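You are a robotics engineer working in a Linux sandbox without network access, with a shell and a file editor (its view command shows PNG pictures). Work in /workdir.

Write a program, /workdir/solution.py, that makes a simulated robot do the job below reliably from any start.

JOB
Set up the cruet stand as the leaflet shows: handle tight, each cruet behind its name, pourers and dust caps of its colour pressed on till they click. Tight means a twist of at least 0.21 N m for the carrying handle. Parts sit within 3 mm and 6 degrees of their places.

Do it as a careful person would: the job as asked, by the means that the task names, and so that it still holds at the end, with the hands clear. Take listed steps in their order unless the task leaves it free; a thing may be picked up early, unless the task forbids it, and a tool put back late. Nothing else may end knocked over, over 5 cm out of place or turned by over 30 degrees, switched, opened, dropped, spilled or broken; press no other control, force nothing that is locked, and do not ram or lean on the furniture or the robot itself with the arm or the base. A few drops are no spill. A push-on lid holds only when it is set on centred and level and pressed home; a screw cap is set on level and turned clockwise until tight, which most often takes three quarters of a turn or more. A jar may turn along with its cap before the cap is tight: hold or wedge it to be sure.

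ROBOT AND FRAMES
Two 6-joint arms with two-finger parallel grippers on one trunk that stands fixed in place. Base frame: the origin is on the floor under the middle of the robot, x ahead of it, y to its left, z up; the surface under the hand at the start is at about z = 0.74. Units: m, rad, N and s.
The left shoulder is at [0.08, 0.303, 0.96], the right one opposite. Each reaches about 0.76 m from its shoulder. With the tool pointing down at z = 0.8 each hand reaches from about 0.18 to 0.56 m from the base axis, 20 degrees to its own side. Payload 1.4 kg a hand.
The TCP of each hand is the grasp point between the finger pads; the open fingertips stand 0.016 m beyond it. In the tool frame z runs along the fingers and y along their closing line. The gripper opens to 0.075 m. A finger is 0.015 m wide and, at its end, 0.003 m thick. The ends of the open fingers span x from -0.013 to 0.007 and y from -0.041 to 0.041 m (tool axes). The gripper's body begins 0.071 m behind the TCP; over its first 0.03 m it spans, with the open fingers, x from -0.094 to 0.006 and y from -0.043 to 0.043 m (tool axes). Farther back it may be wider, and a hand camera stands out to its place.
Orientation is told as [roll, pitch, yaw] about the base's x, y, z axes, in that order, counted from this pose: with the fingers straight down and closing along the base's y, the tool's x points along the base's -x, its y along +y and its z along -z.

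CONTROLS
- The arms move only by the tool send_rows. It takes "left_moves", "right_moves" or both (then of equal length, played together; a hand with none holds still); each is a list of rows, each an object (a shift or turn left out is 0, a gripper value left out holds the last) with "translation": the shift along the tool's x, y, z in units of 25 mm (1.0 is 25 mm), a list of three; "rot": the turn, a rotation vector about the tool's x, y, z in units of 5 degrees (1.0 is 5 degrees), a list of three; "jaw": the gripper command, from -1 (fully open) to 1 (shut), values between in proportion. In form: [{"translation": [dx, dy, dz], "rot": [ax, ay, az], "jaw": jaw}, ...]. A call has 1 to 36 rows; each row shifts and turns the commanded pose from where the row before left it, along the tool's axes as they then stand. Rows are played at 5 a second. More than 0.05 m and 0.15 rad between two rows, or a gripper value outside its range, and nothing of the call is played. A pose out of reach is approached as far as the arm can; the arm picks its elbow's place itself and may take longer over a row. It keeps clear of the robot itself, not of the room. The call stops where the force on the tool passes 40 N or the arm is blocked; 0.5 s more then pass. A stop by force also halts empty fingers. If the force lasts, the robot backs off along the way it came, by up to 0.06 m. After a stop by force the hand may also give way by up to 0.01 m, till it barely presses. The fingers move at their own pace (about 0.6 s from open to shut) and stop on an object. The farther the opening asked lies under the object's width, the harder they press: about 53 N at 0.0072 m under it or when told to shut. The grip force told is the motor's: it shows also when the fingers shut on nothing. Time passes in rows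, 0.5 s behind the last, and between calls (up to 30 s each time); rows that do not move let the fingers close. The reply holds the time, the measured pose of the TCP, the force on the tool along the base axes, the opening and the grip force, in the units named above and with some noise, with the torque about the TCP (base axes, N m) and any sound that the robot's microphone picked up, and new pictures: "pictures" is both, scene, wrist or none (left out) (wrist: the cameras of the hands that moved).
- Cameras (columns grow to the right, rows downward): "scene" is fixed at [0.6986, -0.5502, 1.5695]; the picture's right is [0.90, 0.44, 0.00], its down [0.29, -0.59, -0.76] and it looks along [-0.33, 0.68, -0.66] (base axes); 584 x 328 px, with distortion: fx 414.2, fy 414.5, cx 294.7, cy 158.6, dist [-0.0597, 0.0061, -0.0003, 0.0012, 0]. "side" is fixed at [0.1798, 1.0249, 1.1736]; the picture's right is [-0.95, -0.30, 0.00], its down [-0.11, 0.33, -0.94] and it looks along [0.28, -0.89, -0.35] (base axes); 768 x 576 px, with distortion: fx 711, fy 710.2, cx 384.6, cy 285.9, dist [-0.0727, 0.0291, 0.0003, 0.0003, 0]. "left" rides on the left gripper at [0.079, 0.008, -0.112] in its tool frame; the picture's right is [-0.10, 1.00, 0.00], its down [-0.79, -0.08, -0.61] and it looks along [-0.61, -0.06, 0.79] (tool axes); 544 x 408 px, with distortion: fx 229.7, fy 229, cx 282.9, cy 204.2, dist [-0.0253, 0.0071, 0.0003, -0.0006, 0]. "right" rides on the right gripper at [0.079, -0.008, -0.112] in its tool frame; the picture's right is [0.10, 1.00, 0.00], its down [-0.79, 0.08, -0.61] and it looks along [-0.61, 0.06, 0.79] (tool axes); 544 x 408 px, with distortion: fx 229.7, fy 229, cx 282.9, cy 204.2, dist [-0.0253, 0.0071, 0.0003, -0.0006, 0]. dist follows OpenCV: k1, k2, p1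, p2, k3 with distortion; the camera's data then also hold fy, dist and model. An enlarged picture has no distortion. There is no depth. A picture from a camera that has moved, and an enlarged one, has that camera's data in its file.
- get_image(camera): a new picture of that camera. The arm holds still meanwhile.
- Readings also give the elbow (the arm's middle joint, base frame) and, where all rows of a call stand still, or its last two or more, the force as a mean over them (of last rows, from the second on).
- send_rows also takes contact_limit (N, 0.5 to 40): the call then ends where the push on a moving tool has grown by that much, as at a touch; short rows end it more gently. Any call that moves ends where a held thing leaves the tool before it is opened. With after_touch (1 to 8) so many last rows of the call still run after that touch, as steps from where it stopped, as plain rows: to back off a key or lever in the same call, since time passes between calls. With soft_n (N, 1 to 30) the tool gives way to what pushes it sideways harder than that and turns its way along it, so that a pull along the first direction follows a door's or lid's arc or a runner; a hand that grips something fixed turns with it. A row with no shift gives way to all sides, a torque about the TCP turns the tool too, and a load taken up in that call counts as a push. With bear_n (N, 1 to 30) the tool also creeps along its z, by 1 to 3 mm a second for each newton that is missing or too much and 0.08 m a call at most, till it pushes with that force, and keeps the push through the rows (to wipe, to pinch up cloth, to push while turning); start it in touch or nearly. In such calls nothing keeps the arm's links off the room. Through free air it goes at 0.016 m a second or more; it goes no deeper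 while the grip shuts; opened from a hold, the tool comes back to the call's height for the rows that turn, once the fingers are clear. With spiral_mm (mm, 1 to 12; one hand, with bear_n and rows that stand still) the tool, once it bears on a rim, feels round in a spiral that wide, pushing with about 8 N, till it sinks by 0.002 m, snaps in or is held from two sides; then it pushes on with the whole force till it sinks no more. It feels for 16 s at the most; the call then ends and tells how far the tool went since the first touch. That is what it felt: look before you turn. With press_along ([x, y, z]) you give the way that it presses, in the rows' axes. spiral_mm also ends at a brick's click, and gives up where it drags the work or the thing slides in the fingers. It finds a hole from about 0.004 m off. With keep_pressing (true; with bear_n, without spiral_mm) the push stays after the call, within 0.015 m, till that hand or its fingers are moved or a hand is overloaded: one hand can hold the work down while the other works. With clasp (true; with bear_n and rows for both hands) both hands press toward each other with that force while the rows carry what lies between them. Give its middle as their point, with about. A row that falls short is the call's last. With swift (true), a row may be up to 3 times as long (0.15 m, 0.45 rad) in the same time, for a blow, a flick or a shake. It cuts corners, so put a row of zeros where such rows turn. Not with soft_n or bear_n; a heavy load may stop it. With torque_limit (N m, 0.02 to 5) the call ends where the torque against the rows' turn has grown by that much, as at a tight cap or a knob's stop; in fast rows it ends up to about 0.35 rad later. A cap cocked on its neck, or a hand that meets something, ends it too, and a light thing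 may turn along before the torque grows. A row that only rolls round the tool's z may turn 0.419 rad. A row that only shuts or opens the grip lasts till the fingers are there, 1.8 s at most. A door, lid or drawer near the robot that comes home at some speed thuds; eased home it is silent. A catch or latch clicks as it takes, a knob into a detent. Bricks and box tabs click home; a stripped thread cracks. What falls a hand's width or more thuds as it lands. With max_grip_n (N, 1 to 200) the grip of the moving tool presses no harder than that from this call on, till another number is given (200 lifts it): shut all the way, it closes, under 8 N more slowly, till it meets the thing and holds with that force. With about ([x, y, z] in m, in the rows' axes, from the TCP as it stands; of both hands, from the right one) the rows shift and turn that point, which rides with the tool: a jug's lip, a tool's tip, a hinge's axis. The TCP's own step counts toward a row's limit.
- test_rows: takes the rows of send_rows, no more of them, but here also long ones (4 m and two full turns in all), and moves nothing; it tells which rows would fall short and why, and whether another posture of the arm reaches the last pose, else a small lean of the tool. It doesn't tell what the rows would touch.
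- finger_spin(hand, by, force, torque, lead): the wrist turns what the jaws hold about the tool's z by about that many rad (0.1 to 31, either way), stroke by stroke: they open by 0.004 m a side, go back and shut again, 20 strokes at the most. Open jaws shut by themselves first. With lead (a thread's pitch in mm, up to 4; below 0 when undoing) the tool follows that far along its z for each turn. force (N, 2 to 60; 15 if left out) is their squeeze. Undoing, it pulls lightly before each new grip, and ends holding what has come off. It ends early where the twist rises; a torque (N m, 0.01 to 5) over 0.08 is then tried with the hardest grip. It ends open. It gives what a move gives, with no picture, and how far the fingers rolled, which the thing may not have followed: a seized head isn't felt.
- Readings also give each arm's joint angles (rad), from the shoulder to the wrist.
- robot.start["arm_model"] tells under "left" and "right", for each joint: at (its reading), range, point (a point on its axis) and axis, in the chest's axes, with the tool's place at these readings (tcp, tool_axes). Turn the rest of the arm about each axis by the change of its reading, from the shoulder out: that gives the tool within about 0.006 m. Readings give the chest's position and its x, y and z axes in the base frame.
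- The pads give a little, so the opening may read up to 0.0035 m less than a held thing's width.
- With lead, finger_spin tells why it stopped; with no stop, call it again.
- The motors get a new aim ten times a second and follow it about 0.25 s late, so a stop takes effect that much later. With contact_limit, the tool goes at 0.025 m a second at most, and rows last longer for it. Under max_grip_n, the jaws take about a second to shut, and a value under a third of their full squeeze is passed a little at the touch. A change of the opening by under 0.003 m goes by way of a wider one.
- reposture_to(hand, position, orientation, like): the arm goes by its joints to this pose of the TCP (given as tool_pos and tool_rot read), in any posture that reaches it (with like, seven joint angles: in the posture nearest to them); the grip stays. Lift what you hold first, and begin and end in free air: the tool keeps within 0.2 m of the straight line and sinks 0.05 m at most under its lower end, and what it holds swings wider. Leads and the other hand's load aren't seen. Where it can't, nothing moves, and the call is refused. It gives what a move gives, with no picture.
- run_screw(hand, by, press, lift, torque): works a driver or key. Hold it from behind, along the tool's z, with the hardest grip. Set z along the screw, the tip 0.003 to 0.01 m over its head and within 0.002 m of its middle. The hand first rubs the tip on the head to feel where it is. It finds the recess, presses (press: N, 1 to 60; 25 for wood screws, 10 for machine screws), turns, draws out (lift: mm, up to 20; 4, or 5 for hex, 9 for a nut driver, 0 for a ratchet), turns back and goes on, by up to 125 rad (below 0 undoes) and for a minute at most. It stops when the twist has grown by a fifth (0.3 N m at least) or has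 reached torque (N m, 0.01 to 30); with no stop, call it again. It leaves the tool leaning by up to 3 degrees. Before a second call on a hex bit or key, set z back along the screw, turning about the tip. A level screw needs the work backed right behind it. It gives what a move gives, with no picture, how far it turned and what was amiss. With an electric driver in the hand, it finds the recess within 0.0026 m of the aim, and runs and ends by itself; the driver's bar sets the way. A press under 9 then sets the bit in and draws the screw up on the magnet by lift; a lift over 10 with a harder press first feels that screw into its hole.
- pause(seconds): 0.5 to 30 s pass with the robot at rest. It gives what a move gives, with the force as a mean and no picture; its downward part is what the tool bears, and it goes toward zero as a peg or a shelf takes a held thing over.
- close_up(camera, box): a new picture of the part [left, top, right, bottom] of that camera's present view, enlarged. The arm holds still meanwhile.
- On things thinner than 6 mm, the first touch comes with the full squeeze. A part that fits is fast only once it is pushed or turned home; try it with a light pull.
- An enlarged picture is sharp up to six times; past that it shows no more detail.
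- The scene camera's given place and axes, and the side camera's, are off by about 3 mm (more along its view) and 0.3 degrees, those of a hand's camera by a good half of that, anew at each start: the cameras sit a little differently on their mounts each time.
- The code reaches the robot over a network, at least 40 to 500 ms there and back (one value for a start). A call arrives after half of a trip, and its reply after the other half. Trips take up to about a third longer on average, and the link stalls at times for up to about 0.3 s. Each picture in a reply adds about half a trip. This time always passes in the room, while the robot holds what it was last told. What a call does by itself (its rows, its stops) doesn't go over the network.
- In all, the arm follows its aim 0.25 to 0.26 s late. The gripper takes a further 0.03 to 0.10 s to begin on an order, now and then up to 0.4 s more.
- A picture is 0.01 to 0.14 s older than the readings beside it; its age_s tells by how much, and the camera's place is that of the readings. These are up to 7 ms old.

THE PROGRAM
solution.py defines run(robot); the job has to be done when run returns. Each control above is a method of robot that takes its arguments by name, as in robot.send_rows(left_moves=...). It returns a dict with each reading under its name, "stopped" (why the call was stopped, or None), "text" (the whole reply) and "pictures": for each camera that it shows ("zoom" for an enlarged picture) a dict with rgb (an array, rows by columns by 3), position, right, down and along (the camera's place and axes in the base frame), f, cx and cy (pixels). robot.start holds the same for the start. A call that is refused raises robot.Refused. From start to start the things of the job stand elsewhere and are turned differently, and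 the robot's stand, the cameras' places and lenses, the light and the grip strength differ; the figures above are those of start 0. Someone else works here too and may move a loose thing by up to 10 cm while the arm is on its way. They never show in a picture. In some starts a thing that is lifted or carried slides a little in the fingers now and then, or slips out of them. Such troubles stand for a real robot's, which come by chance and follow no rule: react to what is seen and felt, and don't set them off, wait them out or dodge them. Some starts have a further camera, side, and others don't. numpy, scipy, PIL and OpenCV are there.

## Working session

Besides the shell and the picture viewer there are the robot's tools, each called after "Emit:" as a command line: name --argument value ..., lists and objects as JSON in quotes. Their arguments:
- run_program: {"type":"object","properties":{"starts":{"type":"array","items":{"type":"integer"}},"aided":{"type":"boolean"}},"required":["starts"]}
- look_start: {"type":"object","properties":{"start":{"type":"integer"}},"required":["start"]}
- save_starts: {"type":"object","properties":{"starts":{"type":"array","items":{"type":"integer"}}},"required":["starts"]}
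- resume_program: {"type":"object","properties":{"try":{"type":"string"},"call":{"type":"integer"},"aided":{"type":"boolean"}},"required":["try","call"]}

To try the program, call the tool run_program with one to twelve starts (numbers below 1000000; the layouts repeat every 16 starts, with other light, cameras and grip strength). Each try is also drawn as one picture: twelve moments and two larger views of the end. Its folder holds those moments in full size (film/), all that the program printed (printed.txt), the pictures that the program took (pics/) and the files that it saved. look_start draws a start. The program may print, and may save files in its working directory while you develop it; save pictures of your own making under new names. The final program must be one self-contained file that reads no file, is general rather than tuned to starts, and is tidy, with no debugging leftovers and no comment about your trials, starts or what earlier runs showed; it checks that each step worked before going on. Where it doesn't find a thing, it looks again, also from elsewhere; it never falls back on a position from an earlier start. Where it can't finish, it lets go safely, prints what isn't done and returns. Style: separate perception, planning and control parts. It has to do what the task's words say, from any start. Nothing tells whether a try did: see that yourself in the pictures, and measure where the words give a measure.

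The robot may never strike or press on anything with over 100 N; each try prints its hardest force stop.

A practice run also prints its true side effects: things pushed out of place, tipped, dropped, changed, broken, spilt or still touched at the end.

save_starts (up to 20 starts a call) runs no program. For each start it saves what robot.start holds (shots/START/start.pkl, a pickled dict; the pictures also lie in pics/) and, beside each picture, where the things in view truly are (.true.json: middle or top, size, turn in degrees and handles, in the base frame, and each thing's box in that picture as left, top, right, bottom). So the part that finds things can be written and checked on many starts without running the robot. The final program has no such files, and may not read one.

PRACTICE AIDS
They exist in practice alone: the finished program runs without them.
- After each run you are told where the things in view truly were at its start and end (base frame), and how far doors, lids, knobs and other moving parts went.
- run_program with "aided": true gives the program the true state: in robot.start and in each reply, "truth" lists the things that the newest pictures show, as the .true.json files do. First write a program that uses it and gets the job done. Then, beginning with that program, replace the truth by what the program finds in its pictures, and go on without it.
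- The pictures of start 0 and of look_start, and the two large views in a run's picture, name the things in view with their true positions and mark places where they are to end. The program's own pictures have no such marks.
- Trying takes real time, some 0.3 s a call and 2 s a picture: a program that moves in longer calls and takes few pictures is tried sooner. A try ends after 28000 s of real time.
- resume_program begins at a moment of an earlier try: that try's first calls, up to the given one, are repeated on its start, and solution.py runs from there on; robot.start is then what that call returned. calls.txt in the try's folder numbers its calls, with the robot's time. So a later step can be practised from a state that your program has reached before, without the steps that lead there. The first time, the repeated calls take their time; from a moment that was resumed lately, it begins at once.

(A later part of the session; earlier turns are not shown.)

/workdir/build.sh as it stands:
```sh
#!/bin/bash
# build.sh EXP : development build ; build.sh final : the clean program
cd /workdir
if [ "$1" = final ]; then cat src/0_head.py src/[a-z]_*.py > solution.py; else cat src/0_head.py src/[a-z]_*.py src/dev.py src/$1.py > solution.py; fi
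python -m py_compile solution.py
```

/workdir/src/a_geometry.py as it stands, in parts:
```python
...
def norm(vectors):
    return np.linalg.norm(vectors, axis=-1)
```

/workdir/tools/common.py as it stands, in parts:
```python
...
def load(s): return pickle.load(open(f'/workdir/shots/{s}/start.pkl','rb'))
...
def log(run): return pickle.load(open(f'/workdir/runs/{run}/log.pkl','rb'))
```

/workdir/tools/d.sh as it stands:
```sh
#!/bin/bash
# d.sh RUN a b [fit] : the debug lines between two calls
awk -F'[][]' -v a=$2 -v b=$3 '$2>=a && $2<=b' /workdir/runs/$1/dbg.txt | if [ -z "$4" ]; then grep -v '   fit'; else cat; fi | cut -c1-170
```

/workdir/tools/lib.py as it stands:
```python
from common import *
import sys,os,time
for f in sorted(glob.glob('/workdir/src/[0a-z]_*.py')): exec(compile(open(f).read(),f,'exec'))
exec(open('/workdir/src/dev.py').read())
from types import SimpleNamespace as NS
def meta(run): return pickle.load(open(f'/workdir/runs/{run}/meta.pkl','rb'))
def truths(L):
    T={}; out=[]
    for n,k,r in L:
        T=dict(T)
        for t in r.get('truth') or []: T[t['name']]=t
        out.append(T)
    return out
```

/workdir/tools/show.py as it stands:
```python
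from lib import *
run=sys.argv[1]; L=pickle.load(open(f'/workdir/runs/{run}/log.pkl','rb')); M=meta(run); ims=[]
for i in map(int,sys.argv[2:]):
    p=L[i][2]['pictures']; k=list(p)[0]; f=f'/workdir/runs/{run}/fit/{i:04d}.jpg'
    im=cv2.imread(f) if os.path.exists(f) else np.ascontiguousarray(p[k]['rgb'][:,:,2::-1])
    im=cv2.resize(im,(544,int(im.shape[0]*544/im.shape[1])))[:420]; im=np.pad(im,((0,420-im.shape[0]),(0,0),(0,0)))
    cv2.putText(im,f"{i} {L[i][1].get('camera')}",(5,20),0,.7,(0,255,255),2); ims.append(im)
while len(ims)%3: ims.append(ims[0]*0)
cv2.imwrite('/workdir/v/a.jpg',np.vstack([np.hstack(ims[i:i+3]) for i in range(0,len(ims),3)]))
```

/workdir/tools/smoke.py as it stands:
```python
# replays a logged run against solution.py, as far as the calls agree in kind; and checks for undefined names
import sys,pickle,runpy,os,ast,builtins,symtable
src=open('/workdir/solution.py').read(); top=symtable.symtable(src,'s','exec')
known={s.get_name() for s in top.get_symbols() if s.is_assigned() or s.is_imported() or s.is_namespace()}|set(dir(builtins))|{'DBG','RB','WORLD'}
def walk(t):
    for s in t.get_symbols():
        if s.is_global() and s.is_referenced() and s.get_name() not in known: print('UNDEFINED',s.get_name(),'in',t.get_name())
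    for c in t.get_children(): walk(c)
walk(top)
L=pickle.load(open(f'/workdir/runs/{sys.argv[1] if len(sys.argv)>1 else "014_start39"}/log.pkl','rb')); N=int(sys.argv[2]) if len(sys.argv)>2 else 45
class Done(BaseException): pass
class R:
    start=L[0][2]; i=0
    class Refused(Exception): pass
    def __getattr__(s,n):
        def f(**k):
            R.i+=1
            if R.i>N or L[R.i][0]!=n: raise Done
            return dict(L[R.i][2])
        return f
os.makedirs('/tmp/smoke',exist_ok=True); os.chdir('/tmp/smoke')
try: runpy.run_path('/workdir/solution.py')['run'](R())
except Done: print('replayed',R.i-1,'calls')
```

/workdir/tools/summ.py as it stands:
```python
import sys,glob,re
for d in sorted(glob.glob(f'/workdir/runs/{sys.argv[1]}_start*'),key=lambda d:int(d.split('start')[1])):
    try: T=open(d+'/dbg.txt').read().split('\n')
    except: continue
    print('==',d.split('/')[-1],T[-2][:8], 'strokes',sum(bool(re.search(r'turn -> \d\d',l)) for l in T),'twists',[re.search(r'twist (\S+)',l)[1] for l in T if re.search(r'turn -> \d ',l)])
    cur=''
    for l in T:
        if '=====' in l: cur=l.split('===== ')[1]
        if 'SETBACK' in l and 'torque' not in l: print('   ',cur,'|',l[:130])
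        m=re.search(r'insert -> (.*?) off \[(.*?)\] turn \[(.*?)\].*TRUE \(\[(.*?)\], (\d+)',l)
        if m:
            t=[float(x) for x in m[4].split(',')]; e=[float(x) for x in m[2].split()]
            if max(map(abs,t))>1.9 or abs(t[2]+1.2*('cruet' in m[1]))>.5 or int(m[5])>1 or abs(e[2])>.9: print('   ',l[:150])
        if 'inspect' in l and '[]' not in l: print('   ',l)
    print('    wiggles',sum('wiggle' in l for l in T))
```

View /workdir/runs/019_start67/film.png

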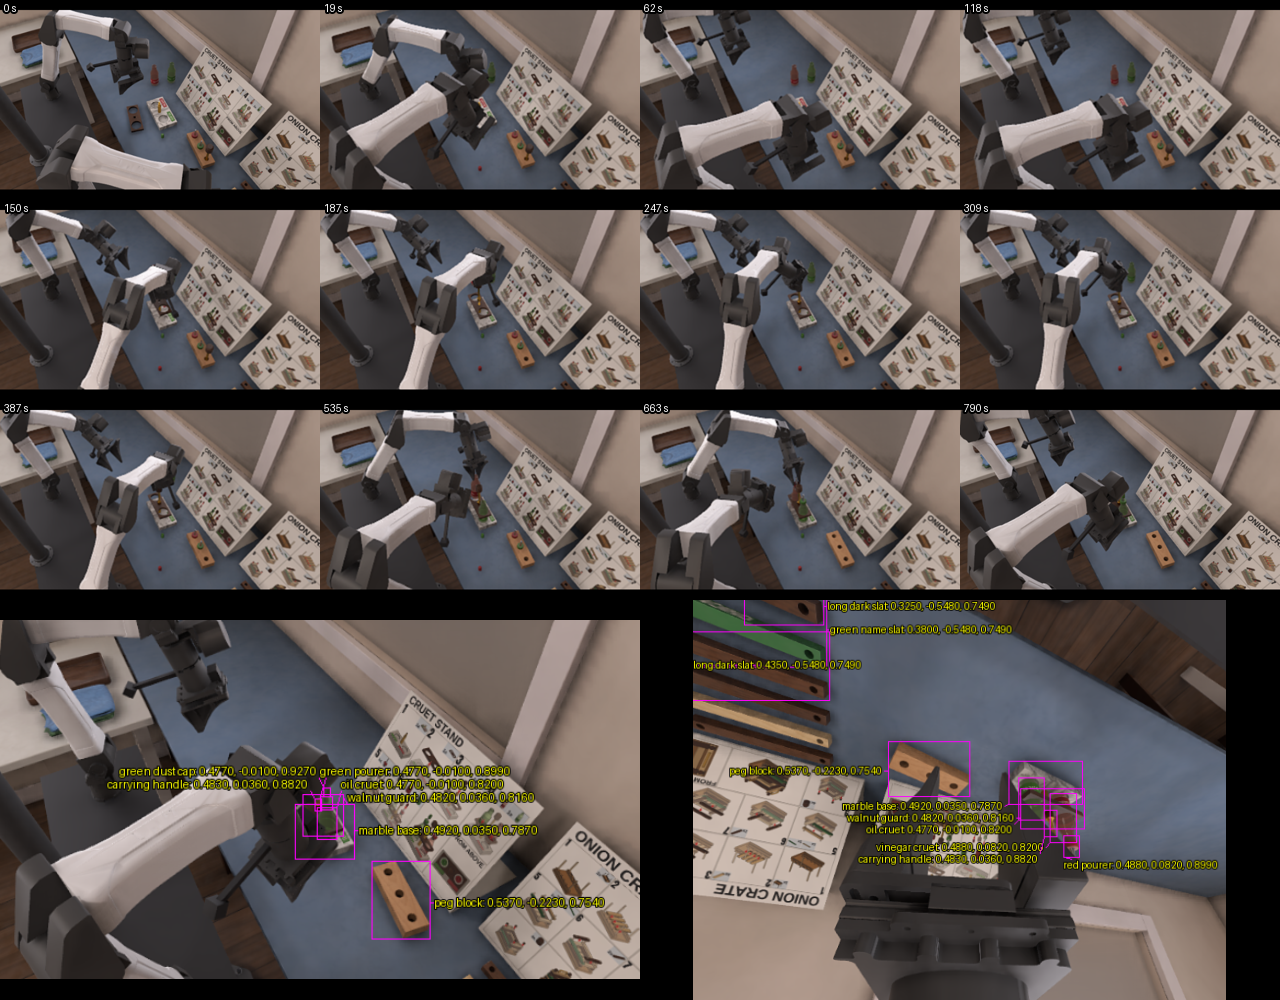

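```bash
cd /workdir; ./build.sh final; cp solution.py old/final_2.py; awk 'length>120' solution.py | wc -l; ./build.sh drops; python tools/smoke.py 2>&1 | tail -3
```

```text
0
replayed 45 calls
```

Emit:
run_program --starts '[86,87,88,89,90]' --aided true

```text
start 86: the program ran to its end; ended at 1035 s after 720 calls; force stops 0; side effects: none; picture: runs/020_start86/film.png
truly, at the start (base frame, m): marble base middle [0.407, 0.118, 0.787], turned -84.0 degrees; walnut guard middle [0.275, 0.263, 0.746], turned -86.0 degrees; oil cruet middle [0.464, 0.301, 0.804], turned -49.0 degrees; vinegar cruet middle [0.402, 0.389, 0.804], turned -53.0 degrees; carrying handle middle [0.431, -0.182, 0.806], turned -108.0 degrees; green pourer middle [0.45, -0.125, 0.783], turned -108.0 degrees; green dust cap middle [0.264, -0.051, 0.751], turned -60.0 degrees; red pourer middle [0.467, -0.07, 0.783], turned -108.0 degrees; red dust cap middle [0.233, 0.001, 0.751], turned -67.0 degrees; green name slat middle [0.28, -0.448, 0.749], turned -90.0 degrees; long dark slat middle [0.335, -0.448, 0.749], turned -90.0 degrees; long dark slat middle [0.225, -0.448, 0.749], turned -90.0 degrees; long dark slat middle [0.39, -0.448, 0.749], turned -90.0 degrees; long pale slat middle [0.445, -0.448, 0.749], turned -90.0 degrees; long dark slat middle [0.5, -0.448, 0.749], turned -90.0 degrees; floor board middle [0.287, -0.673, 0.747], turned -90.0 degrees
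truly, at the end (base frame, m): marble base middle [0.406, 0.118, 0.787], turned -83.0 degrees; walnut guard middle [0.414, 0.119, 0.816], turned -83.0 degrees; oil cruet middle [0.409, 0.166, 0.82], turned -53.0 degrees; vinegar cruet middle [0.42, 0.072, 0.82], turned 125.0 degrees; carrying handle middle [0.415, 0.119, 0.882], turned 8.0 degrees; green pourer middle [0.409, 0.166, 0.899], turned -132.0 degrees; green dust cap middle [0.409, 0.166, 0.927], turned 49.0 degrees; red pourer middle [0.42, 0.072, 0.899], turned 120.0 degrees; red dust cap middle [0.42, 0.072, 0.927], turned -7.0 degrees; peg block middle [0.445, -0.126, 0.754], turned -109.0 degrees; green name slat middle [0.28, -0.448, 0.749], turned -90.0 degrees; long dark slat middle [0.335, -0.448, 0.749], turned -90.0 degrees; long dark slat middle [0.225, -0.448, 0.749], turned -90.0 degrees; long dark slat middle [0.39, -0.448, 0.749], turned -90.0 degrees; long pale slat middle [0.445, -0.448, 0.749], turned -90.0 degrees; leaflet middle [0.619, 0.13, 0.873], turned -90.0 degrees
handle: the held thing left the tool (deliberate)
handle: the fingers did not close on the handle
handle: the fingers did not close on the handle
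handle: the fingers did not close on the handle
handle: the fingers did not close on the handle
handle: the handle has been put down anew
green cruet: the held thing left the tool (deliberate)
red cruet: the held thing left the tool (deliberate)
red pourer: the held thing left the tool (deliberate)
The cruet stand is set up.

start 87: the program ran to its end; ended at 1040 s after 704 calls; force stops 0; side effects: none; picture: runs/020_start87/film.png
truly, at the start (base frame, m): marble base middle [0.442, 0.072, 0.787], turned -18.0 degrees; walnut guard middle [0.283, 0.021, 0.746], turned 99.0 degrees; oil cruet middle [0.474, 0.234, 0.804], turned -123.0 degrees; vinegar cruet middle [0.55, 0.295, 0.804], turned 109.0 degrees; carrying handle middle [0.465, -0.195, 0.806], turned -105.0 degrees; green pourer middle [0.481, -0.137, 0.783], turned -105.0 degrees; green dust cap middle [0.355, -0.086, 0.751], turned -81.0 degrees; red pourer middle [0.496, -0.081, 0.783], turned -105.0 degrees; red dust cap middle [0.308, -0.164, 0.751], turned -129.0 degrees; peg block middle [0.48, -0.139, 0.754], turned -105.0 degrees; leaflet middle [0.677, 0.035, 0.873], turned -88.0 degrees; long dark slat middle [0.275, -0.498, 0.749], turned -90.0 degrees; green name slat middle [0.33, -0.498, 0.749], turned -90.0 degrees; long dark slat middle [0.385, -0.498, 0.749], turned -90.0 degrees; long dark slat middle [0.44, -0.498, 0.749], turned -90.0 degrees
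truly, at the end (base frame, m): marble base middle [0.442, 0.072, 0.787], turned -18.0 degrees; walnut guard middle [0.445, 0.08, 0.816], turned -18.0 degrees; oil cruet middle [0.399, 0.095, 0.82], turned -132.0 degrees; vinegar cruet middle [0.49, 0.065, 0.82], turned -135.0 degrees; carrying handle middle [0.445, 0.081, 0.882], turned -44.0 degrees; green pourer middle [0.399, 0.095, 0.899], turned -104.0 degrees; green dust cap middle [0.399, 0.095, 0.927], turned -125.0 degrees; red pourer middle [0.49, 0.065, 0.899], turned -85.0 degrees; red dust cap middle [0.49, 0.065, 0.927], turned -169.0 degrees; peg block middle [0.479, -0.137, 0.754], turned -106.0 degrees; long dark slat middle [0.275, -0.498, 0.749], turned -90.0 degrees; green name slat middle [0.33, -0.498, 0.749], turned -90.0 degrees; long dark slat middle [0.385, -0.498, 0.749], turned -90.0 degrees; long dark slat middle [0.44, -0.498, 0.749], turned -90.0 degrees; long pale slat middle [0.495, -0.498, 0.749], turned -90.0 degrees
guard: the held thing left the tool (deliberate)
green cruet: the held thing left the tool (deliberate)
green cruet: the green cruet has been put down anew
red cruet: the held thing left the tool (deliberate)
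red cruet: the red cruet has been put down anew
green cap: the held thing left the tool (deliberate)
red cap: the red cap is not where it was
red cap: the held thing left the tool (deliberate)
The cruet stand is set up.

start 88: the program ran to its end; ended at 1411 s after 956 calls; force stops 0; side effects: none; picture: runs/020_start88/film.png
truly, at the start (base frame, m): marble base middle [0.299, 0.046, 0.787], turned -82.0 degrees; walnut guard middle [0.286, 0.307, 0.746], turned -69.0 degrees; oil cruet middle [0.439, 0.262, 0.804], turned -167.0 degrees; vinegar cruet middle [0.512, 0.377, 0.804], turned -122.0 degrees; carrying handle middle [0.44, -0.114, 0.806], turned -91.0 degrees; green pourer middle [0.441, -0.054, 0.783], turned -91.0 degrees; green dust cap middle [0.33, -0.089, 0.751], turned -168.0 degrees; red pourer middle [0.442, 0.004, 0.783], turned -91.0 degrees; red dust cap middle [0.291, -0.149, 0.751], turned 104.0 degrees; peg block middle [0.441, -0.056, 0.754], turned -91.0 degrees; leaflet middle [0.6, 0.07, 0.873], turned -93.0 degrees; long dark slat middle [0.335, -0.498, 0.749], turned -90.0 degrees; green name slat middle [0.28, -0.498, 0.749], turned -90.0 degrees; long dark slat middle [0.39, -0.498, 0.749], turned -90.0 degrees; long dark slat middle [0.225, -0.498, 0.749], turned -90.0 degrees; long pale slat middle [0.445, -0.498, 0.749], turned -90.0 degrees
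truly, at the end (base frame, m): marble base middle [0.276, 0.049, 0.787], turned -68.0 degrees; walnut guard middle [0.284, 0.052, 0.816], turned -68.0 degrees; oil cruet middle [0.267, 0.096, 0.82], turned -145.0 degrees; vinegar cruet middle [0.302, 0.009, 0.82], turned 66.0 degrees; carrying handle middle [0.284, 0.052, 0.882], turned 174.0 degrees; green pourer middle [0.267, 0.096, 0.899], turned -157.0 degrees; green dust cap middle [0.267, 0.096, 0.927], turned 140.0 degrees; red pourer middle [0.302, 0.009, 0.899], turned -90.0 degrees; red dust cap middle [0.302, 0.009, 0.927], turned 102.0 degrees; peg block middle [0.437, -0.043, 0.754], turned -89.0 degrees; long dark slat middle [0.335, -0.498, 0.749], turned -90.0 degrees; long dark slat middle [0.39, -0.498, 0.749], turned -90.0 degrees; leaflet middle [0.6, 0.07, 0.873], turned -93.0 degrees; long pale slat middle [0.445, -0.498, 0.749], turned -90.0 degrees; long dark slat middle [0.5, -0.498, 0.749], turned -90.0 degrees
handle: the held thing left the tool (deliberate)
green cruet: the held thing left the tool (deliberate)
red cruet: the held thing left the tool (deliberate)
red cruet: the left arm fell short
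red cruet: the fingers did not close on the red cruet
red cruet: the red cruet is not where it was
red pourer: the held thing left the tool (deliberate)
green cap: there is no room to seat the green cap
green cap: there is no room to seat the green cap
green cap: there is no room to seat the green cap
green cap: the green cap has been put down anew
red cap: the held thing left the tool (deliberate)
The cruet stand is set up.

start 89: the program ran to its end; ended at 1210 s after 770 calls; force stops 0; side effects: none; picture: runs/020_start89/film.png
truly, at the start (base frame, m): marble base middle [0.441, 0.074, 0.787], turned 120.0 degrees; walnut guard middle [0.299, 0.177, 0.746], turned 80.0 degrees; oil cruet middle [0.413, 0.256, 0.804], turned -18.0 degrees; vinegar cruet middle [0.402, 0.401, 0.804], turned -148.0 degrees; carrying handle middle [0.455, -0.212, 0.806], turned -85.0 degrees; green pourer middle [0.45, -0.152, 0.783], turned -85.0 degrees; green dust cap middle [0.337, -0.067, 0.751], turned -100.0 degrees; red pourer middle [0.445, -0.094, 0.783], turned -85.0 degrees; red dust cap middle [0.233, -0.058, 0.751], turned -29.0 degrees; long dark slat middle [0.275, -0.498, 0.749], turned -90.0 degrees; green name slat middle [0.33, -0.498, 0.749], turned -90.0 degrees; long dark slat middle [0.385, -0.498, 0.749], turned -90.0 degrees; long dark slat middle [0.44, -0.498, 0.749], turned -90.0 degrees; long pale slat middle [0.495, -0.498, 0.749], turned -90.0 degrees; floor board middle [0.275, -0.723, 0.747], turned -90.0 degrees; floor board middle [0.337, -0.723, 0.747], turned -90.0 degrees
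truly, at the end (base frame, m): marble base middle [0.441, 0.074, 0.787], turned 120.0 degrees; walnut guard middle [0.433, 0.069, 0.816], turned 120.0 degrees; oil cruet middle [0.457, 0.028, 0.82], turned -34.0 degrees; vinegar cruet middle [0.41, 0.11, 0.82], turned -46.0 degrees; carrying handle middle [0.433, 0.069, 0.882], turned 1.0 degrees; green pourer middle [0.457, 0.028, 0.899], turned -21.0 degrees; green dust cap middle [0.457, 0.028, 0.927], turned -91.0 degrees; red pourer middle [0.41, 0.11, 0.899], turned 60.0 degrees; red dust cap middle [0.41, 0.11, 0.927], turned -29.0 degrees; peg block middle [0.448, -0.156, 0.754], turned -86.0 degrees; green name slat middle [0.33, -0.498, 0.749], turned -90.0 degrees; long dark slat middle [0.385, -0.498, 0.749], turned -90.0 degrees; long dark slat middle [0.44, -0.498, 0.749], turned -90.0 degrees; leaflet middle [0.661, 0.149, 0.873], turned -95.0 degrees; long pale slat middle [0.495, -0.498, 0.749], turned -90.0 degrees
guard: stopped in row 5 (left hand): the held thing left the tool; the commanded pose is now the measured one
guard: the held thing left the tool (deliberate)
handle: the held thing left the tool (deliberate)
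green cruet: the held thing left the tool (deliberate)
green cruet: the green cruet has been put down anew
red cruet: the held thing left the tool (deliberate)
green pourer: the held thing left the tool (deliberate)
red pourer: the held thing left the tool (deliberate)
green cap: the held thing left the tool (deliberate)
red cap: the held thing left the tool (deliberate)
The cruet stand is set up.

start 90: the program ran to its end; ended at 1104 s after 732 calls; force stops 0; side effects: none; picture: runs/020_start90/film.png
truly, at the start (base frame, m): marble base middle [0.462, 0.058, 0.787], turned 131.0 degrees; walnut guard middle [0.297, 0.221, 0.746], turned -89.0 degrees; oil cruet middle [0.424, 0.249, 0.804], turned -30.0 degrees; vinegar cruet middle [0.548, 0.351, 0.804], turned 78.0 degrees; carrying handle middle [0.441, -0.233, 0.806], turned -89.0 degrees; green pourer middle [0.439, -0.173, 0.783], turned -89.0 degrees; green dust cap middle [0.298, -0.045, 0.751], turned -43.0 degrees; red pourer middle [0.438, -0.115, 0.783], turned -89.0 degrees; red dust cap middle [0.497, -0.136, 0.751], turned -1.0 degrees; long dark slat middle [0.275, -0.498, 0.749], turned -90.0 degrees; green name slat middle [0.33, -0.498, 0.749], turned -90.0 degrees; long dark slat middle [0.385, -0.498, 0.749], turned -90.0 degrees; long dark slat middle [0.44, -0.498, 0.749], turned -90.0 degrees; long pale slat middle [0.495, -0.498, 0.749], turned -90.0 degrees; floor board middle [0.275, -0.723, 0.747], turned -90.0 degrees; floor board middle [0.337, -0.723, 0.747], turned -90.0 degrees
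truly, at the end (base frame, m): marble base middle [0.462, 0.058, 0.787], turned 131.0 degrees; walnut guard middle [0.455, 0.053, 0.816], turned -49.0 degrees; oil cruet middle [0.485, 0.017, 0.82], turned 20.0 degrees; vinegar cruet middle [0.424, 0.088, 0.82], turned 150.0 degrees; carrying handle middle [0.455, 0.052, 0.882], turned -25.0 degrees; green pourer middle [0.485, 0.017, 0.899], turned -25.0 degrees; green dust cap middle [0.485, 0.017, 0.927], turned -69.0 degrees; red pourer middle [0.424, 0.088, 0.899], turned -143.0 degrees; red dust cap middle [0.424, 0.088, 0.927], turned -118.0 degrees; peg block middle [0.439, -0.175, 0.754], turned -88.0 degrees; long dark slat middle [0.275, -0.498, 0.749], turned -90.0 degrees; green name slat middle [0.33, -0.498, 0.749], turned -90.0 degrees; long dark slat middle [0.385, -0.498, 0.749], turned -90.0 degrees; long dark slat middle [0.44, -0.498, 0.749], turned -90.0 degrees; long pale slat middle [0.495, -0.498, 0.749], turned -90.0 degrees
red cruet: the held thing left the tool (deliberate)
red cruet: the right hand has no free way
red cruet: the right hand has no free way
green pourer: the held thing left the tool (deliberate)
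green pourer: the green pourer has been put down anew
red pourer: the held thing left the tool (deliberate)
green cap: the held thing left the tool (deliberate)
The cruet stand is set up.
```

```bash
cd /workdir/tools; grep -c DROPPED ../runs/020_start*/dbg.txt; python summ.py 020 | grep -A14 start88; grep -n "DROPPED" ../runs/020_start88/dbg.txt ../runs/020_start86/dbg.txt| cut -c1-200; cat > /tmp/b.py <<'EOF'
from lib import *
run=sys.argv[1]; L=pickle.load(open(f'/workdir/runs/{run}/log.pkl','rb')); T=truths(L)
for n in sys.argv[2:]:
    p=None
    for i,t in enumerate(T):
        t=t.get(n)
        if t and (p is None or norm(np.array(t['centre'])-p['centre'])>.0025 or abs(t['yaw']-p['yaw'])>2): print(n,i,t['centre'],t['yaw'],t['tilt']); p=t
EOF
cp /tmp/b.py track.py; python track.py 020_start88 "marble base" "peg block"
```

```text
../runs/020_start86/dbg.txt:4
../runs/020_start87/dbg.txt:5
../runs/020_start88/dbg.txt:5
../runs/020_start89/dbg.txt:8
../runs/020_start90/dbg.txt:4
== 020_start88 [956] in strokes 29 twists ['0.19', '0.24', '0.21', '0.12', '0.22', '0.29', '0.22', '0.19', '0.15', '0.41', '0.30', '0.47']
    handle | [82] SETBACK the held thing left the tool (deliberate)
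    [339] insert -> handle off [-0.5  0.9 -2.1] turn [ 0.6 -0.2  0. ] fast True TRUE ([-0.4, -0.4, 0.0], 0, 174.0) 
    green cruet | [358] SETBACK the held thing left the tool (deliberate)
    red cruet | [444] SETBACK the held thing left the tool (deliberate)
    red cruet | [459] SETBACK the left arm fell short
    red cruet | [478] SETBACK the fingers did not close on the red cruet
    red cruet | [502] SETBACK the red cruet is not where it was
    red pourer | [654] SETBACK the held thing left the tool (deliberate)
    green cap | [723] SETBACK there is no room to seat the green cap
    green cap | [728] SETBACK there is no room to seat the green cap
    green cap | [733] SETBACK there is no room to seat the green cap
    green cap | [784] SETBACK the green cap has been put down anew
    red cap | [899] SETBACK the held thing left the tool (deliberate)
    wiggles 2
../runs/020_start88/dbg.txt:59:[82] DROPPED handle from [ 0.37 -0.03  0.85] to [0.345, -0.088, 0.753] -107.0 86 
../runs/020_start88/dbg.txt:193:[358] DROPPED green cruet from [0.45 0.26 0.88] to [0.439, 0.262, 0.804] -167.0 0 
../runs/020_start88/dbg.txt:252:[444] DROPPED red cruet from [0.49 0.31 0.82] to [0.493, 0.322, 0.804] -127.0 0 
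../runs/020_start88/dbg.txt:389:[654] DROPPED red pourer from [0.42 0.03 0.84] to [0.424, 0.026, 0.799] -89.0 0 
../runs/020_start88/dbg.txt:548:[899] DROPPED red cap from [ 0.28 -0.06  0.88] to [0.283, -0.089, 0.751] 129.0 0 thud
../runs/020_start86/dbg.txt:58:[84] DROPPED handle from [ 0.43 -0.18  0.84] to [0.462, -0.206, 0.77] -127.0 106 
../runs/020_start86/dbg.txt:202:[375] DROPPED green cruet from [0.47 0.31 0.88] to [0.461, 0.302, 0.804] -49.0 0 thud
../runs/020_start86/dbg.txt:252:[454] DROPPED red cruet from [0.37 0.26 0.82] to [0.312, 0.274, 0.762] -56.0 90 
../runs/020_start86/dbg.txt:330:[577] DROPPED red pourer from [0.41 0.01 0.96] to [0.381, -0.018, 0.754] -69.0 90 thud
marble base 0 [0.299, 0.046, 0.787] -82.0 0
marble base 227 [0.297, 0.046, 0.789] -82.0 2
marble base 291 [0.293, 0.046, 0.79] -81.0 4
marble base 293 [0.296, 0.046, 0.787] -81.0 0
marble base 297 [0.293, 0.046, 0.789] -81.0 3
marble base 304 [0.295, 0.047, 0.787] -81.0 0
marble base 310 [0.292, 0.046, 0.79] -81.0 4
marble base 312 [0.295, 0.047, 0.787] -81.0 0
marble base 315 [0.292, 0.046, 0.79] -80.0 4
marble base 317 [0.295, 0.047, 0.787] -80.0 0
marble base 323 [0.274, 0.049, 0.788] -69.0 2
marble base 330 [0.277, 0.05, 0.789] -69.0 2
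peg block 0 [0.441, -0.056, 0.754] -91.0 0
peg block 601 [0.442, -0.053, 0.754] -91.0 0
peg block 602 [0.44, -0.049, 0.754] -92.0 0
peg block 648 [0.437, -0.043, 0.754] -89.0 0
```

```bash
cd /workdir/tools; ./d.sh 020_start88 100 345 | sed 's/\[\[/[/' | cut -c1-165
```

```text
[102] suspects -> 1 []
[115] pick -> w 0.0289
[121] bring_over -> handle off [ 1.2  3.5 32.1] turn [ 1.7  1.4 -0. ] fast False TRUE ([2.0, -0.3, 31.0], 2, -176.0) 
[134] press -> 3 0 F [-0.3  0.8  2.1]  handle off [-1.1  2.5 13.1] turn [0.7 0.3 0. ] fast False TRUE ([4.0, 1.7, 12.0], 0, -177.0)
[135] press -> 3 1.5 F [ 0.   0.4 -0.4]  handle off [ 0.5 -0.4  9.6] turn [ 1.3 -0.4  0. ] fast False TRUE ([-0.0, -0.3, 8.0], 1, -177.0)
[136] press -> 3 2.5 F [-1.7  0.3 -0.2]  handle off [ 1.2 -1.3  6.6] turn [ 1.2 -0.   0. ] fast False TRUE ([-0.0, -0.3, 5.0], 0, -176.0)
[136] enter -> handle off [ 1.2 -1.3  6.6] turn [ 1.2 -0.   0. ] fast False TRUE ([-0.0, -0.3, 5.0], 0, -176.0) 
[138] press -> 4 0 F [1.3 1.2 1.6]  handle off [ 0.  -1.8  5.9] turn [ 0.8 -0.2  0. ] fast False TRUE ([-0.0, -0.3, 5.0], 0, -176.0)
[140] confirm_entry -> handle off [-0.6  0.   6. ] turn [0.9 0.3 0. ] fast False TRUE ([-0.0, -0.3, 5.0], 0, -176.0) 
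[141] turn -> 50 stop False twist 0.09 F [2.3 0.4 3.7] h 5.0 [([0.307, 0.047, 0.887], 134.0), ([0.298, 0.046, 0.787], -82.0)]
[150] turn -> 50 stop False twist 0.16 F [ 1.7 -1.6  5.7] h 4.8 [([0.307, 0.047, 0.887], 85.0), ([0.298, 0.046, 0.787], -82.0)]
[156] turn -> 50 stop False twist 0.07 F [2.4 1.1 2.7] h 4.8 [([0.307, 0.047, 0.886], 35.0), ([0.298, 0.046, 0.787], -82.0)]
[162] turn -> 50 stop False twist 0.10 F [ 0.8 -0.2  3.2] h 4.7 [([0.307, 0.047, 0.886], -16.0), ([0.298, 0.046, 0.787], -82.0)]
[168] turn -> 50 stop False twist 0.07 F [ 2.1 -0.3  3.1] h 4.7 [([0.307, 0.047, 0.886], -65.0), ([0.298, 0.046, 0.787], -82.0)]
[174] turn -> 50 stop False twist 0.07 F [ 0.8 -1.6  3.8] h 4.8 [([0.307, 0.047, 0.886], -116.0), ([0.298, 0.046, 0.787], -82.0)]
[180] turn -> 50 stop False twist 0.08 F [ 0.8 -1.3  3.4] h 4.8 [([0.307, 0.047, 0.886], -166.0), ([0.298, 0.046, 0.787], -82.0)]
[186] turn -> 50 stop False twist 0.10 F [2.4 0.  2.3] h 4.9 [([0.307, 0.047, 0.886], 143.0), ([0.298, 0.046, 0.787], -82.0)]
[191] turn -> 50 stop False twist 0.09 F [ 1.3 -1.1  2.9] h 4.9 [([0.307, 0.047, 0.885], 93.0), ([0.298, 0.046, 0.787], -82.0)]
[199] turn -> 50 stop False twist 0.15 F [ 4.4  2.7 -0.2] h -1.5 [([0.306, 0.047, 0.886], 40.0), ([0.298, 0.046, 0.787], -82.0)]
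[205] turn -> 50 stop False twist 0.15 F [4.6 3.6 3.2] h -1.5 [([0.306, 0.047, 0.885], -12.0), ([0.298, 0.046, 0.787], -82.0)]
[214] turn -> 50 stop False twist 0.16 F [5.  2.8 1.8] h -2.7 [([0.303, 0.047, 0.886], -65.0), ([0.297, 0.046, 0.788], -82.0)]
[219] turn -> 50 stop False twist 0.21 F [6.  3.2 0.9] h -2.7 [([0.303, 0.047, 0.886], -122.0), ([0.297, 0.046, 0.788], -82.0)]
[227] turn -> 50 stop False twist 0.19 F [4.6 0.6 0.3] h -2.9 [([0.302, 0.047, 0.886], -176.0), ([0.297, 0.046, 0.789], -82.0)]
[232] turn -> 50 stop False twist 0.20 F [5.7 2.5 2.4] h -2.9 [([0.302, 0.046, 0.886], 132.0), ([0.297, 0.046, 0.789], -82.0)]
[239] turn -> 50 stop False twist 0.24 F [6.  1.4 3.2] h -2.2 [([0.301, 0.046, 0.886], 79.0), ([0.296, 0.046, 0.789], -82.0)]
[244] turn -> 50 stop False twist 0.18 F [5.6 3.5 1.7] h -2.2 [([0.3, 0.046, 0.886], 32.0), ([0.296, 0.046, 0.789], -82.0)]
[250] turn -> 50 stop False twist 0.16 F [5.2 2.9 0.1] h -2.4 [([0.299, 0.046, 0.887], -16.0), ([0.296, 0.046, 0.789], -82.0)]
[255] turn -> 50 stop False twist 0.16 F [5.4 1.7 2.8] h -2.4 [([0.3, 0.046, 0.886], -61.0), ([0.296, 0.046, 0.789], -82.0)]
[263] turn -> 50 stop False twist 0.24 F [5.7 1.8 2.5] h -2.1 [([0.298, 0.046, 0.887], -113.0), ([0.295, 0.046, 0.79], -82.0)]
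[268] turn -> 50 stop False twist 0.21 F [5.4 3.7 2.3] h -2.1 [([0.299, 0.046, 0.886], -162.0), ([0.295, 0.046, 0.79], -82.0)]
[274] turn -> 50 stop False twist 0.21 F [5.4 2.3 2.5] h -1.9 [([0.298, 0.046, 0.886], 147.0), ([0.295, 0.045, 0.79], -82.0)]
[279] SETBACK stopped in row 12 (right hand): the torque grew by the amount asked; the commanded pose is now the measured one
[279] turn -> 50 stop True twist 0.01 F [-1.1 -0.1 -0.5] h -1.9 [([0.299, 0.046, 0.886], 103.0), ([0.296, 0.046, 0.789], -82.0)]
[280] turn -> 5 stop False twist 0.19 F [4.4 3.1 5.9] h -1.9 [([0.3, 0.046, 0.885], 99.0), ([0.296, 0.046, 0.789], -82.0)]
[281] turn -> 5 stop False twist 0.24 F [5.1 3.  5.5] h -1.9 [([0.299, 0.046, 0.886], 95.0), ([0.296, 0.046, 0.789], -82.0)]
[282] turn -> 5 stop False twist 0.21 F [3.9 0.5 7.1] h -1.9 [([0.298, 0.046, 0.886], 90.0), ([0.295, 0.045, 0.79], -82.0)]
[283] turn -> 6 stop False twist 0.12 F [ 2.4 -1.5  8. ] h -1.9 [([0.298, 0.046, 0.886], 85.0), ([0.295, 0.045, 0.79], -82.0)]
[291] turn -> 50 stop False twist 0.24 F [6.2 4.1 1.4] h -1.3 [([0.295, 0.046, 0.886], 65.0), ([0.293, 0.046, 0.79], -81.0)]
[297] SETBACK stopped in row 11 (right hand): the torque grew by the amount asked; the commanded pose is now the measured one
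[297] turn -> 50 stop True twist 0.03 F [-0.2  0.5 -1.6] h -1.3 [([0.298, 0.047, 0.885], 25.0), ([0.293, 0.046, 0.789], -81.0)]
[298] turn -> 5 stop False twist 0.22 F [3.9 4.2 6.3] h -1.3 [([0.299, 0.047, 0.885], 20.0), ([0.294, 0.046, 0.789], -81.0)]
[299] turn -> 5 stop False twist 0.29 F [4.9 4.5 4.6] h -1.3 [([0.299, 0.047, 0.885], 15.0), ([0.294, 0.046, 0.789], -81.0)]
[300] turn -> 5 stop False twist 0.22 F [4.5 5.2 5. ] h -1.3 [([0.298, 0.047, 0.885], 11.0), ([0.293, 0.046, 0.789], -81.0)]
[301] turn -> 6 stop False twist 0.19 F [4.1 3.4 7.9] h -1.3 [([0.297, 0.047, 0.885], 6.0), ([0.293, 0.046, 0.789], -81.0)]
[302] turn -> 6 stop False twist 0.15 F [3.9 2.8 5.7] h -1.3 [([0.295, 0.047, 0.886], 0.0), ([0.292, 0.046, 0.79], -81.0)]
[310] turn -> 50 stop False twist 0.23 F [ 5.2  2.  -0.7] h -1.2 [([0.294, 0.046, 0.886], -45.0), ([0.292, 0.046, 0.79], -81.0)]
[315] turn -> 50 stop False twist 0.26 F [6.5 4.1 0.3] h -1.2 [([0.294, 0.046, 0.886], -91.0), ([0.292, 0.046, 0.79], -80.0)]
[323] turn -> 50 stop False twist 0.15 F [4.8 4.1 0.1] h -0.8 [([0.28, 0.051, 0.883], -136.0), ([0.274, 0.049, 0.788], -69.0)]
[331] SETBACK stopped in row 9 (right hand): the torque grew by the amount asked; the commanded pose is now the measured one
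[331] turn -> 50 stop True twist 0.03 F [-0.3  0.4  0.4] h -0.8 [([0.284, 0.053, 0.882], -173.0), ([0.276, 0.049, 0.787], -68.0)]
[332] turn -> 5 stop False twist 0.41 F [3.6 3.9 3.6] h -0.8 [([0.284, 0.052, 0.882], -177.0), ([0.276, 0.049, 0.787], -68.0)]
[333] turn -> 5 stop False twist 0.30 F [4.3 6.4 1.8] h -0.8 [([0.284, 0.052, 0.882], 178.0), ([0.276, 0.049, 0.787], -68.0)]
[334] turn -> 5 stop False twist 0.47 F [4.  4.7 6. ] h -0.8 [([0.284, 0.052, 0.882], 174.0), ([0.276, 0.049, 0.787], -68.0)]
[334] screw -> handle off [-0.5  1.  -0.8] turn [-0.3 -0.6 -0. ] fast True TRUE ([-0.4, -0.4, 0.0], 0, 174.0) 
[339] insert -> handle off [-0.5  0.9 -2.1] turn [ 0.6 -0.2  0. ] fast True TRUE ([-0.4, -0.4, 0.0], 0, 174.0) 
[339] mount -> 
[339] mount ===== green cruet
[339] pick green cruet left tilt 0.60 width 0.025 cost 0.06
[343] suspects -> 1 []
```

```bash
cd /workdir/tools; ./d.sh 020_start88 138 265 fit | grep fit | cut -c1-165; cat calls.py; grep -n "fit " ../runs/020_start88/dbg.txt | awk -F'[][]' '$2>=140 && $2<=240 {print $2}' | uniq | tr '\n' ' '
```

```text
[139]    fit right handle 0.67 [0.2 0.3 0. ] base -1.00 [0.  0.1 0. ] guard -1.00 [-0.   0.1  0. ]
[140]    fit left handle 0.92 [ 0.  -0.   0.2] base 0.98 [-0.5  0.  -0.2] guard 0.90 [-0.4  0.  -0.2]
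[145]    fit right handle 0.52 [-0.  -0.4 -0.7] base -1.00 [-0.2 -0.5 -0.5] guard -1.00 [-0.1 -0.4 -0.5]
[160]    fit right handle 0.52 [-0.4  0.7 -0.2] base -1.00 [-0.4  0.7 -0.1] guard 0.45 [-0.4  0.7 -0.1]
[172]    fit right handle 0.53 [-0.2  0.5  0.2] base -1.00 [-0.2  0.6  0.1] guard 0.22 [-0.2  0.5  0.1]
[172]    fit right handle 0.53 [-0.2  0.5  0.2] base -1.00 [-0.2  0.6  0.1] guard 0.13 [-0.2  0.5  0.1]
[184]    fit right handle 0.49 [-0.4  0.8 -0.3] base -1.00 [-0.7  0.7 -0.4] guard -1.00 [-0.5  0.8 -0.4]
[195]    fit right handle 0.53 [-5.   9.2  3.7] base -1.00 [-5.9  9.  10.1] guard 0.45 [-7.2  8.6 11.2]
[209]    fit right handle 0.54 [-3.1  7.6  1.8] base -1.00 [-2.7  8.   3. ] guard 0.54 [-3.2  7.6  3.2]
[223]    fit right handle 0.48 [-2.1  4.7  1. ] base -1.00 [-2.1  4.7  1.1] guard 0.53 [-2.2  4.6  1.1]
[236]    fit right handle 0.60 [-0.7  2.4  0.6] base -1.00 [-0.6  2.4 -0.1] guard 0.54 [-0.6  2.4 -0.2]
[248]    fit right handle 0.60 [-1.   2.6  0.4] base -1.00 [-1.1  2.6  0.5] guard 0.57 [-1.1  2.6  0.6]
[259]    fit right handle 0.59 [-0.7  0.9  0.2] base -1.00 [-0.6  1.  -0.1] guard 0.56 [-0.6  1.  -0.1]
from lib import *
run,a,b=sys.argv[1],int(sys.argv[2]),int(sys.argv[3])
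L=pickle.load(open(f'/workdir/runs/{run}/log.pkl','rb'))
names=sys.argv[4:]
T=truths(L)
for i in range(a,b+1):
    n,k,r=L[i]
    h='left' if 'left_moves' in k or k.get('camera')=='left' else 'right'
    s=f'{i} {n} {k.get("camera",h)} '
    if h+'_moves' in k:
        rows=k[h+'_moves']; s+=f"rows {len(rows)} jaw {rows[0].get('jaw','')} t {r['time_s']} pos {r[h+'_tool_pos']} F {r[h+'_force']} w {r[h+'_gripper_width']} g {r[h+'_finger_force']} {r['stopped'] or ''} {r.get('heard','')}"
    for nm in names:
        t=T[i].get(TRUE_NAMES[nm]); s+=f" | {t['centre']} {t['yaw']} {t['tilt']}"
    print(s)
140 145 160 172 184 195 209 223 236 
```

```bash
cd /workdir/tools; python show.py 020_start88 140 145 172 184 195 209 223 259 321; cat ../src/f_belief.py
```

```text
# ======================================================================================
# Perception: one Kalman filter over a tree of frames (arms, cameras, parts)
# ======================================================================================

def spread(shift, turn):
    """Covariance of a pose from standard deviations in mm and degrees."""
    return np.diag(np.r_[np.broadcast_to(shift, 3) * MM, np.broadcast_to(turn, 3) * DEG] ** 2)


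def cross_matrix(v):
    return np.array([[0, -v[2], v[1]], [v[2], 0, -v[0]], [-v[1], v[0], 0]])


class Frame:
    """Something whose pose in its parent's frame is estimated."""

    def __init__(self, belief, parent, local, covariance, shape=None):
        self.belief, self.parent, self.local, self.shape = belief, parent, local, shape
        self.block = belief.add(self, covariance)

    @property
    def parent_pose(self):
        return np.eye(4) if self.parent is None else self.parent.pose

    @property
    def pose(self):
        return self.parent_pose @ self.local

    @property
    def position(self):
        return self.pose[:3, 3]

    def attach(self, parent, local, covariance):
        self.parent, self.local = parent, local
        self.belief.fade(self.block, 0.0, covariance)

    def loosen(self, covariance):
        self.belief.fade(self.block, 1.0, covariance)

    def save(self):
        return self.local

    def restore(self, saved, step):
        self.local = nudged(saved, step)

    def own_twists(self):
        axes = self.parent_pose[:3, :3]
        return np.block([[axes, cross_matrix(self.position) @ axes], [np.zeros((3, 3)), axes]])

    def twists(self):
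        """How the frame moves (velocity at the origin, turn) with each number of the filter's state."""
        total = np.zeros((6, len(self.belief.covariance))) if self.parent is None else self.parent.twists()
        total[:, self.block] += self.own_twists()
        return total


class Joints(Frame):
    """An arm's joints: each truly stands at its reading plus a lasting offset plus its gear's play."""

    OFFSET = np.array([0.6, 0.8, 0.8, 3.5, 3.5, 3.5]) * DEG
    DRIFT = np.array([0.03, 0.06, 0.06, 0.08, 0.05, 0.04]) * DEG
    BACKLASH = np.array([0.15, 0.04, 0.04, 0.03, 0.05, 0.055]) * DEG
    SCATTER = np.array([0.06, 0.04, 0.04, 0.06, 0.05, 0.05]) * DEG

    def __init__(self, belief, parent, reading):
        self.reading, self.slack, self.error = reading, np.zeros(6), np.zeros(12)
        super().__init__(belief, parent, None, np.diag(np.r_[self.OFFSET, self.SCATTER + self.BACKLASH] ** 2))
        self.restore(self.error, 0)

    @property
    def offset(self):
        return self.error[:6] + self.error[6:] + self.slack

    def read(self, reading):
        change, self.reading = reading - self.reading, reading
        self.slack = np.clip(self.slack - change, -self.BACKLASH, self.BACKLASH)
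        kept = np.r_[np.ones(6), np.exp(-np.abs(change) / (0.3 * DEG))]
        drift = self.DRIFT ** 2 * np.abs(change[:5]).sum()
        self.belief.fade(self.block, kept, np.diag(np.r_[drift, self.SCATTER ** 2 * (1 - kept[6:] ** 2)]))
        self.restore(self.error * kept, 0)

    def save(self):
        return self.error

    def restore(self, saved, step):
        self.error = saved + step
        self.local, self.points, self.axes = arm_chain(self.reading + self.offset)

    def own_twists(self):
        points, axes = carry(self.parent_pose, self.points), self.axes @ self.parent_pose[:3, :3].T
        return np.tile(np.c_[np.cross(points, axes), axes].T, 2)


class Belief:
    """The frames with their joint covariance; pictures correct them."""

    def __init__(self):
        self.frames, self.covariance = [], np.zeros((0, 0))

    def add(self, frame, covariance):
        size = len(self.covariance)
        self.frames.append(frame)
        self.covariance = np.pad(self.covariance, (0, len(covariance)))
        self.covariance[size:, size:] = covariance
        return slice(size, len(self.covariance))

    def fade(self, block, kept, added):
        self.covariance[block, :] *= np.reshape(kept, (-1, 1))
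        self.covariance[:, block] *= kept
        self.covariance[block, block] += added

    def doubt(self, frame, other, point):
        """Covariance of a point's place on one frame as seen from another."""
        moves = np.c_[np.eye(3), -cross_matrix(point)] @ (frame.twists() - other.twists())
        return moves @ self.covariance @ moves.T

    def save(self):
        return [frame.save() for frame in self.frames], self.covariance.copy()

    def restore(self, saved, step=None):
        states, self.covariance = saved[0], saved[1].copy()
        for frame, state in zip(self.frames, states):
            frame.restore(state, np.zeros(frame.block.stop - frame.block.start) if step is None else step[frame.block])


class EdgeSet:
    """One body's outline in a view with the edges found near it, linear in the body's twist.

    Each picture may also show the body a little displaced, and its outline a little swollen."""

    def __init__(self, view, camera, body, scenery, covariance, limit):
        self.body = body
        self.outline = outline = Outline(view, body.shape, body.pose, scenery)
        self.moves = np.pad(body.twists() - camera.twists(), ((0, 1), (0, 0)))
        points = carry(body.pose, outline.local)
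        self.depth = carry(inverse(view.pose), points)[:, 2]
        self.slopes = np.c_[self.gradient(view, points, outline.normal), outline.outward * view.f / self.depth]
        doubt = self.moves @ covariance @ self.moves.T
        self.doubt = np.sqrt(np.einsum('ni,ij,nj->n', self.slopes, doubt, self.slopes).max(initial=0))
        self.reach = float(np.clip(3 * self.doubt + 4, 0, limit))
        self.noise = np.hypot(0.3, 0.05 * MM * view.f / self.depth) * np.sqrt(max(3.0, len(outline) / 25))
        self.information, self.pull = np.zeros((7, 7)), np.zeros(7)
        if len(outline):
            self.offsets, self.scores = outline.match(view, self.reach)
            blur = 0.1 * MM + 0.15 * self.depth.mean() / view.f
            sizes = np.diag([blur] * 3 + [0.1 * DEG] * 3 + [1.2 * blur])
            sizes[:3, 3:6] = cross_matrix(points.mean(axis=0)) @ sizes[3:6, 3:6]
            self.nuisance = sizes @ sizes.T

    @staticmethod
    def gradient(view, points, normals):
        local = carry(inverse(view.pose), points)
        push = np.c_[normals, -(normals * local[:, :2]).sum(axis=1) / local[:, 2]] * (view.f / local[:, 2:])
        push = push @ view.pose[:3, :3].T
        return np.c_[push, np.cross(points, push)]

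    def equations(self, step, narrowing):
        """Normal equations for a further step, from the edge that suits each point best."""
        twist = self.moves @ step
        expected = self.slopes @ (twist + self.nuisance @ (self.pull - self.information @ twist))
        width = max(self.reach * narrowing, 0.8)
        pick = (self.scores * np.exp(-0.5 * ((self.offsets - expected[:, None]) / (1.5 * width)) ** 2)).argmax(axis=1)
        found, self.score = (values[np.arange(len(pick)), pick] for values in (self.offsets, self.scores))
        self.misfit = found - expected
        self.weight = self.outline.trust * np.minimum(self.score / 0.3, 1) / (1 + (self.misfit / width) ** 2) ** 2
        weighted = self.slopes.T * (self.weight / self.noise ** 2)
        weighted = np.linalg.solve(np.eye(7) + weighted @ self.slopes @ self.nuisance, weighted)
        self.information, self.pull = weighted @ self.slopes, weighted @ found
        return self.moves.T @ self.information @ self.moves, self.moves.T @ self.pull

    def quality(self, view):
        """The share of the outline that was found where the fit puts it."""
        close = np.abs(self.misfit) < np.maximum(1.3, 0.4 * MM * view.f / self.depth)
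        return float(self.outline.trust @ (close * np.minimum(self.score / 0.15, 1)) / self.outline.trust.sum())


def fit_view(belief, view, camera, bodies, scenery=()):
    """Corrects the belief so that the bodies' edges meet the picture's.

    scenery holds the frames that may hide them. Gives, for each body that shows, how well it fits."""
    saved = belief.save()
    prior, size = saved[1], len(saved[1])
    step, covariance = np.zeros(size), prior

    def edge_set(body, limit):
        view.pose = camera.pose
        others = [(frame.shape, frame.pose) for frame in dict.fromkeys([*bodies, *scenery]) if frame is not body]
        return EdgeSet(view, camera, body, others, covariance, limit)

    def solve(information, pull):
        posterior = np.linalg.solve(np.eye(size) + prior @ information, prior)
        return posterior @ (pull + information @ step), (posterior + posterior.T) / 2

    for body in bodies:
        edges = edge_set(body, 4)
        if len(edges.outline) >= 12 and edges.doubt > 4:
            shift = edges.outline.best_shift(view, min(3.5 * edges.doubt, 0.2 * view.f))
            middle = np.tile(carry(body.pose, edges.outline.local).mean(axis=0), (2, 1))
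            rows = EdgeSet.gradient(view, middle, np.eye(2)) @ edges.moves[:6]
            gain = covariance @ rows.T @ np.linalg.inv(rows @ covariance @ rows.T + 4 * np.eye(2))
            step, covariance = step + gain @ shift, covariance - gain @ rows @ covariance
            belief.restore(saved, step)
    sets = []
    for limit in (24, 12, 6, 4):
        sets = [edges for edges in (edge_set(body, limit) for body in bodies) if len(edges.outline) >= 8]
        if not sets:
            belief.restore(saved)
            return {}
        new_step = step
        for narrowing in (0.6, 0.45, 0.33, 0.25, 0.2):
            terms = [edges.equations(new_step - step, narrowing) for edges in sets]
            new_step, posterior = solve(*(sum(column) for column in zip(*terms)))
        step = new_step
        belief.restore(saved, step)
    belief.covariance = posterior
    view.pose = camera.pose
    return {edges.body: edges.quality(view) for edges in sets}Traceback (most recent call last):
  File "/workdir/tools/show.py", line 4, in <module>
    p=L[i][2]['pictures']; k=list(p)[0]; f=f'/workdir/runs/{run}/fit/{i:04d}.jpg'
                             ~~~~~~~^^^
IndexError: list index out of range
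```

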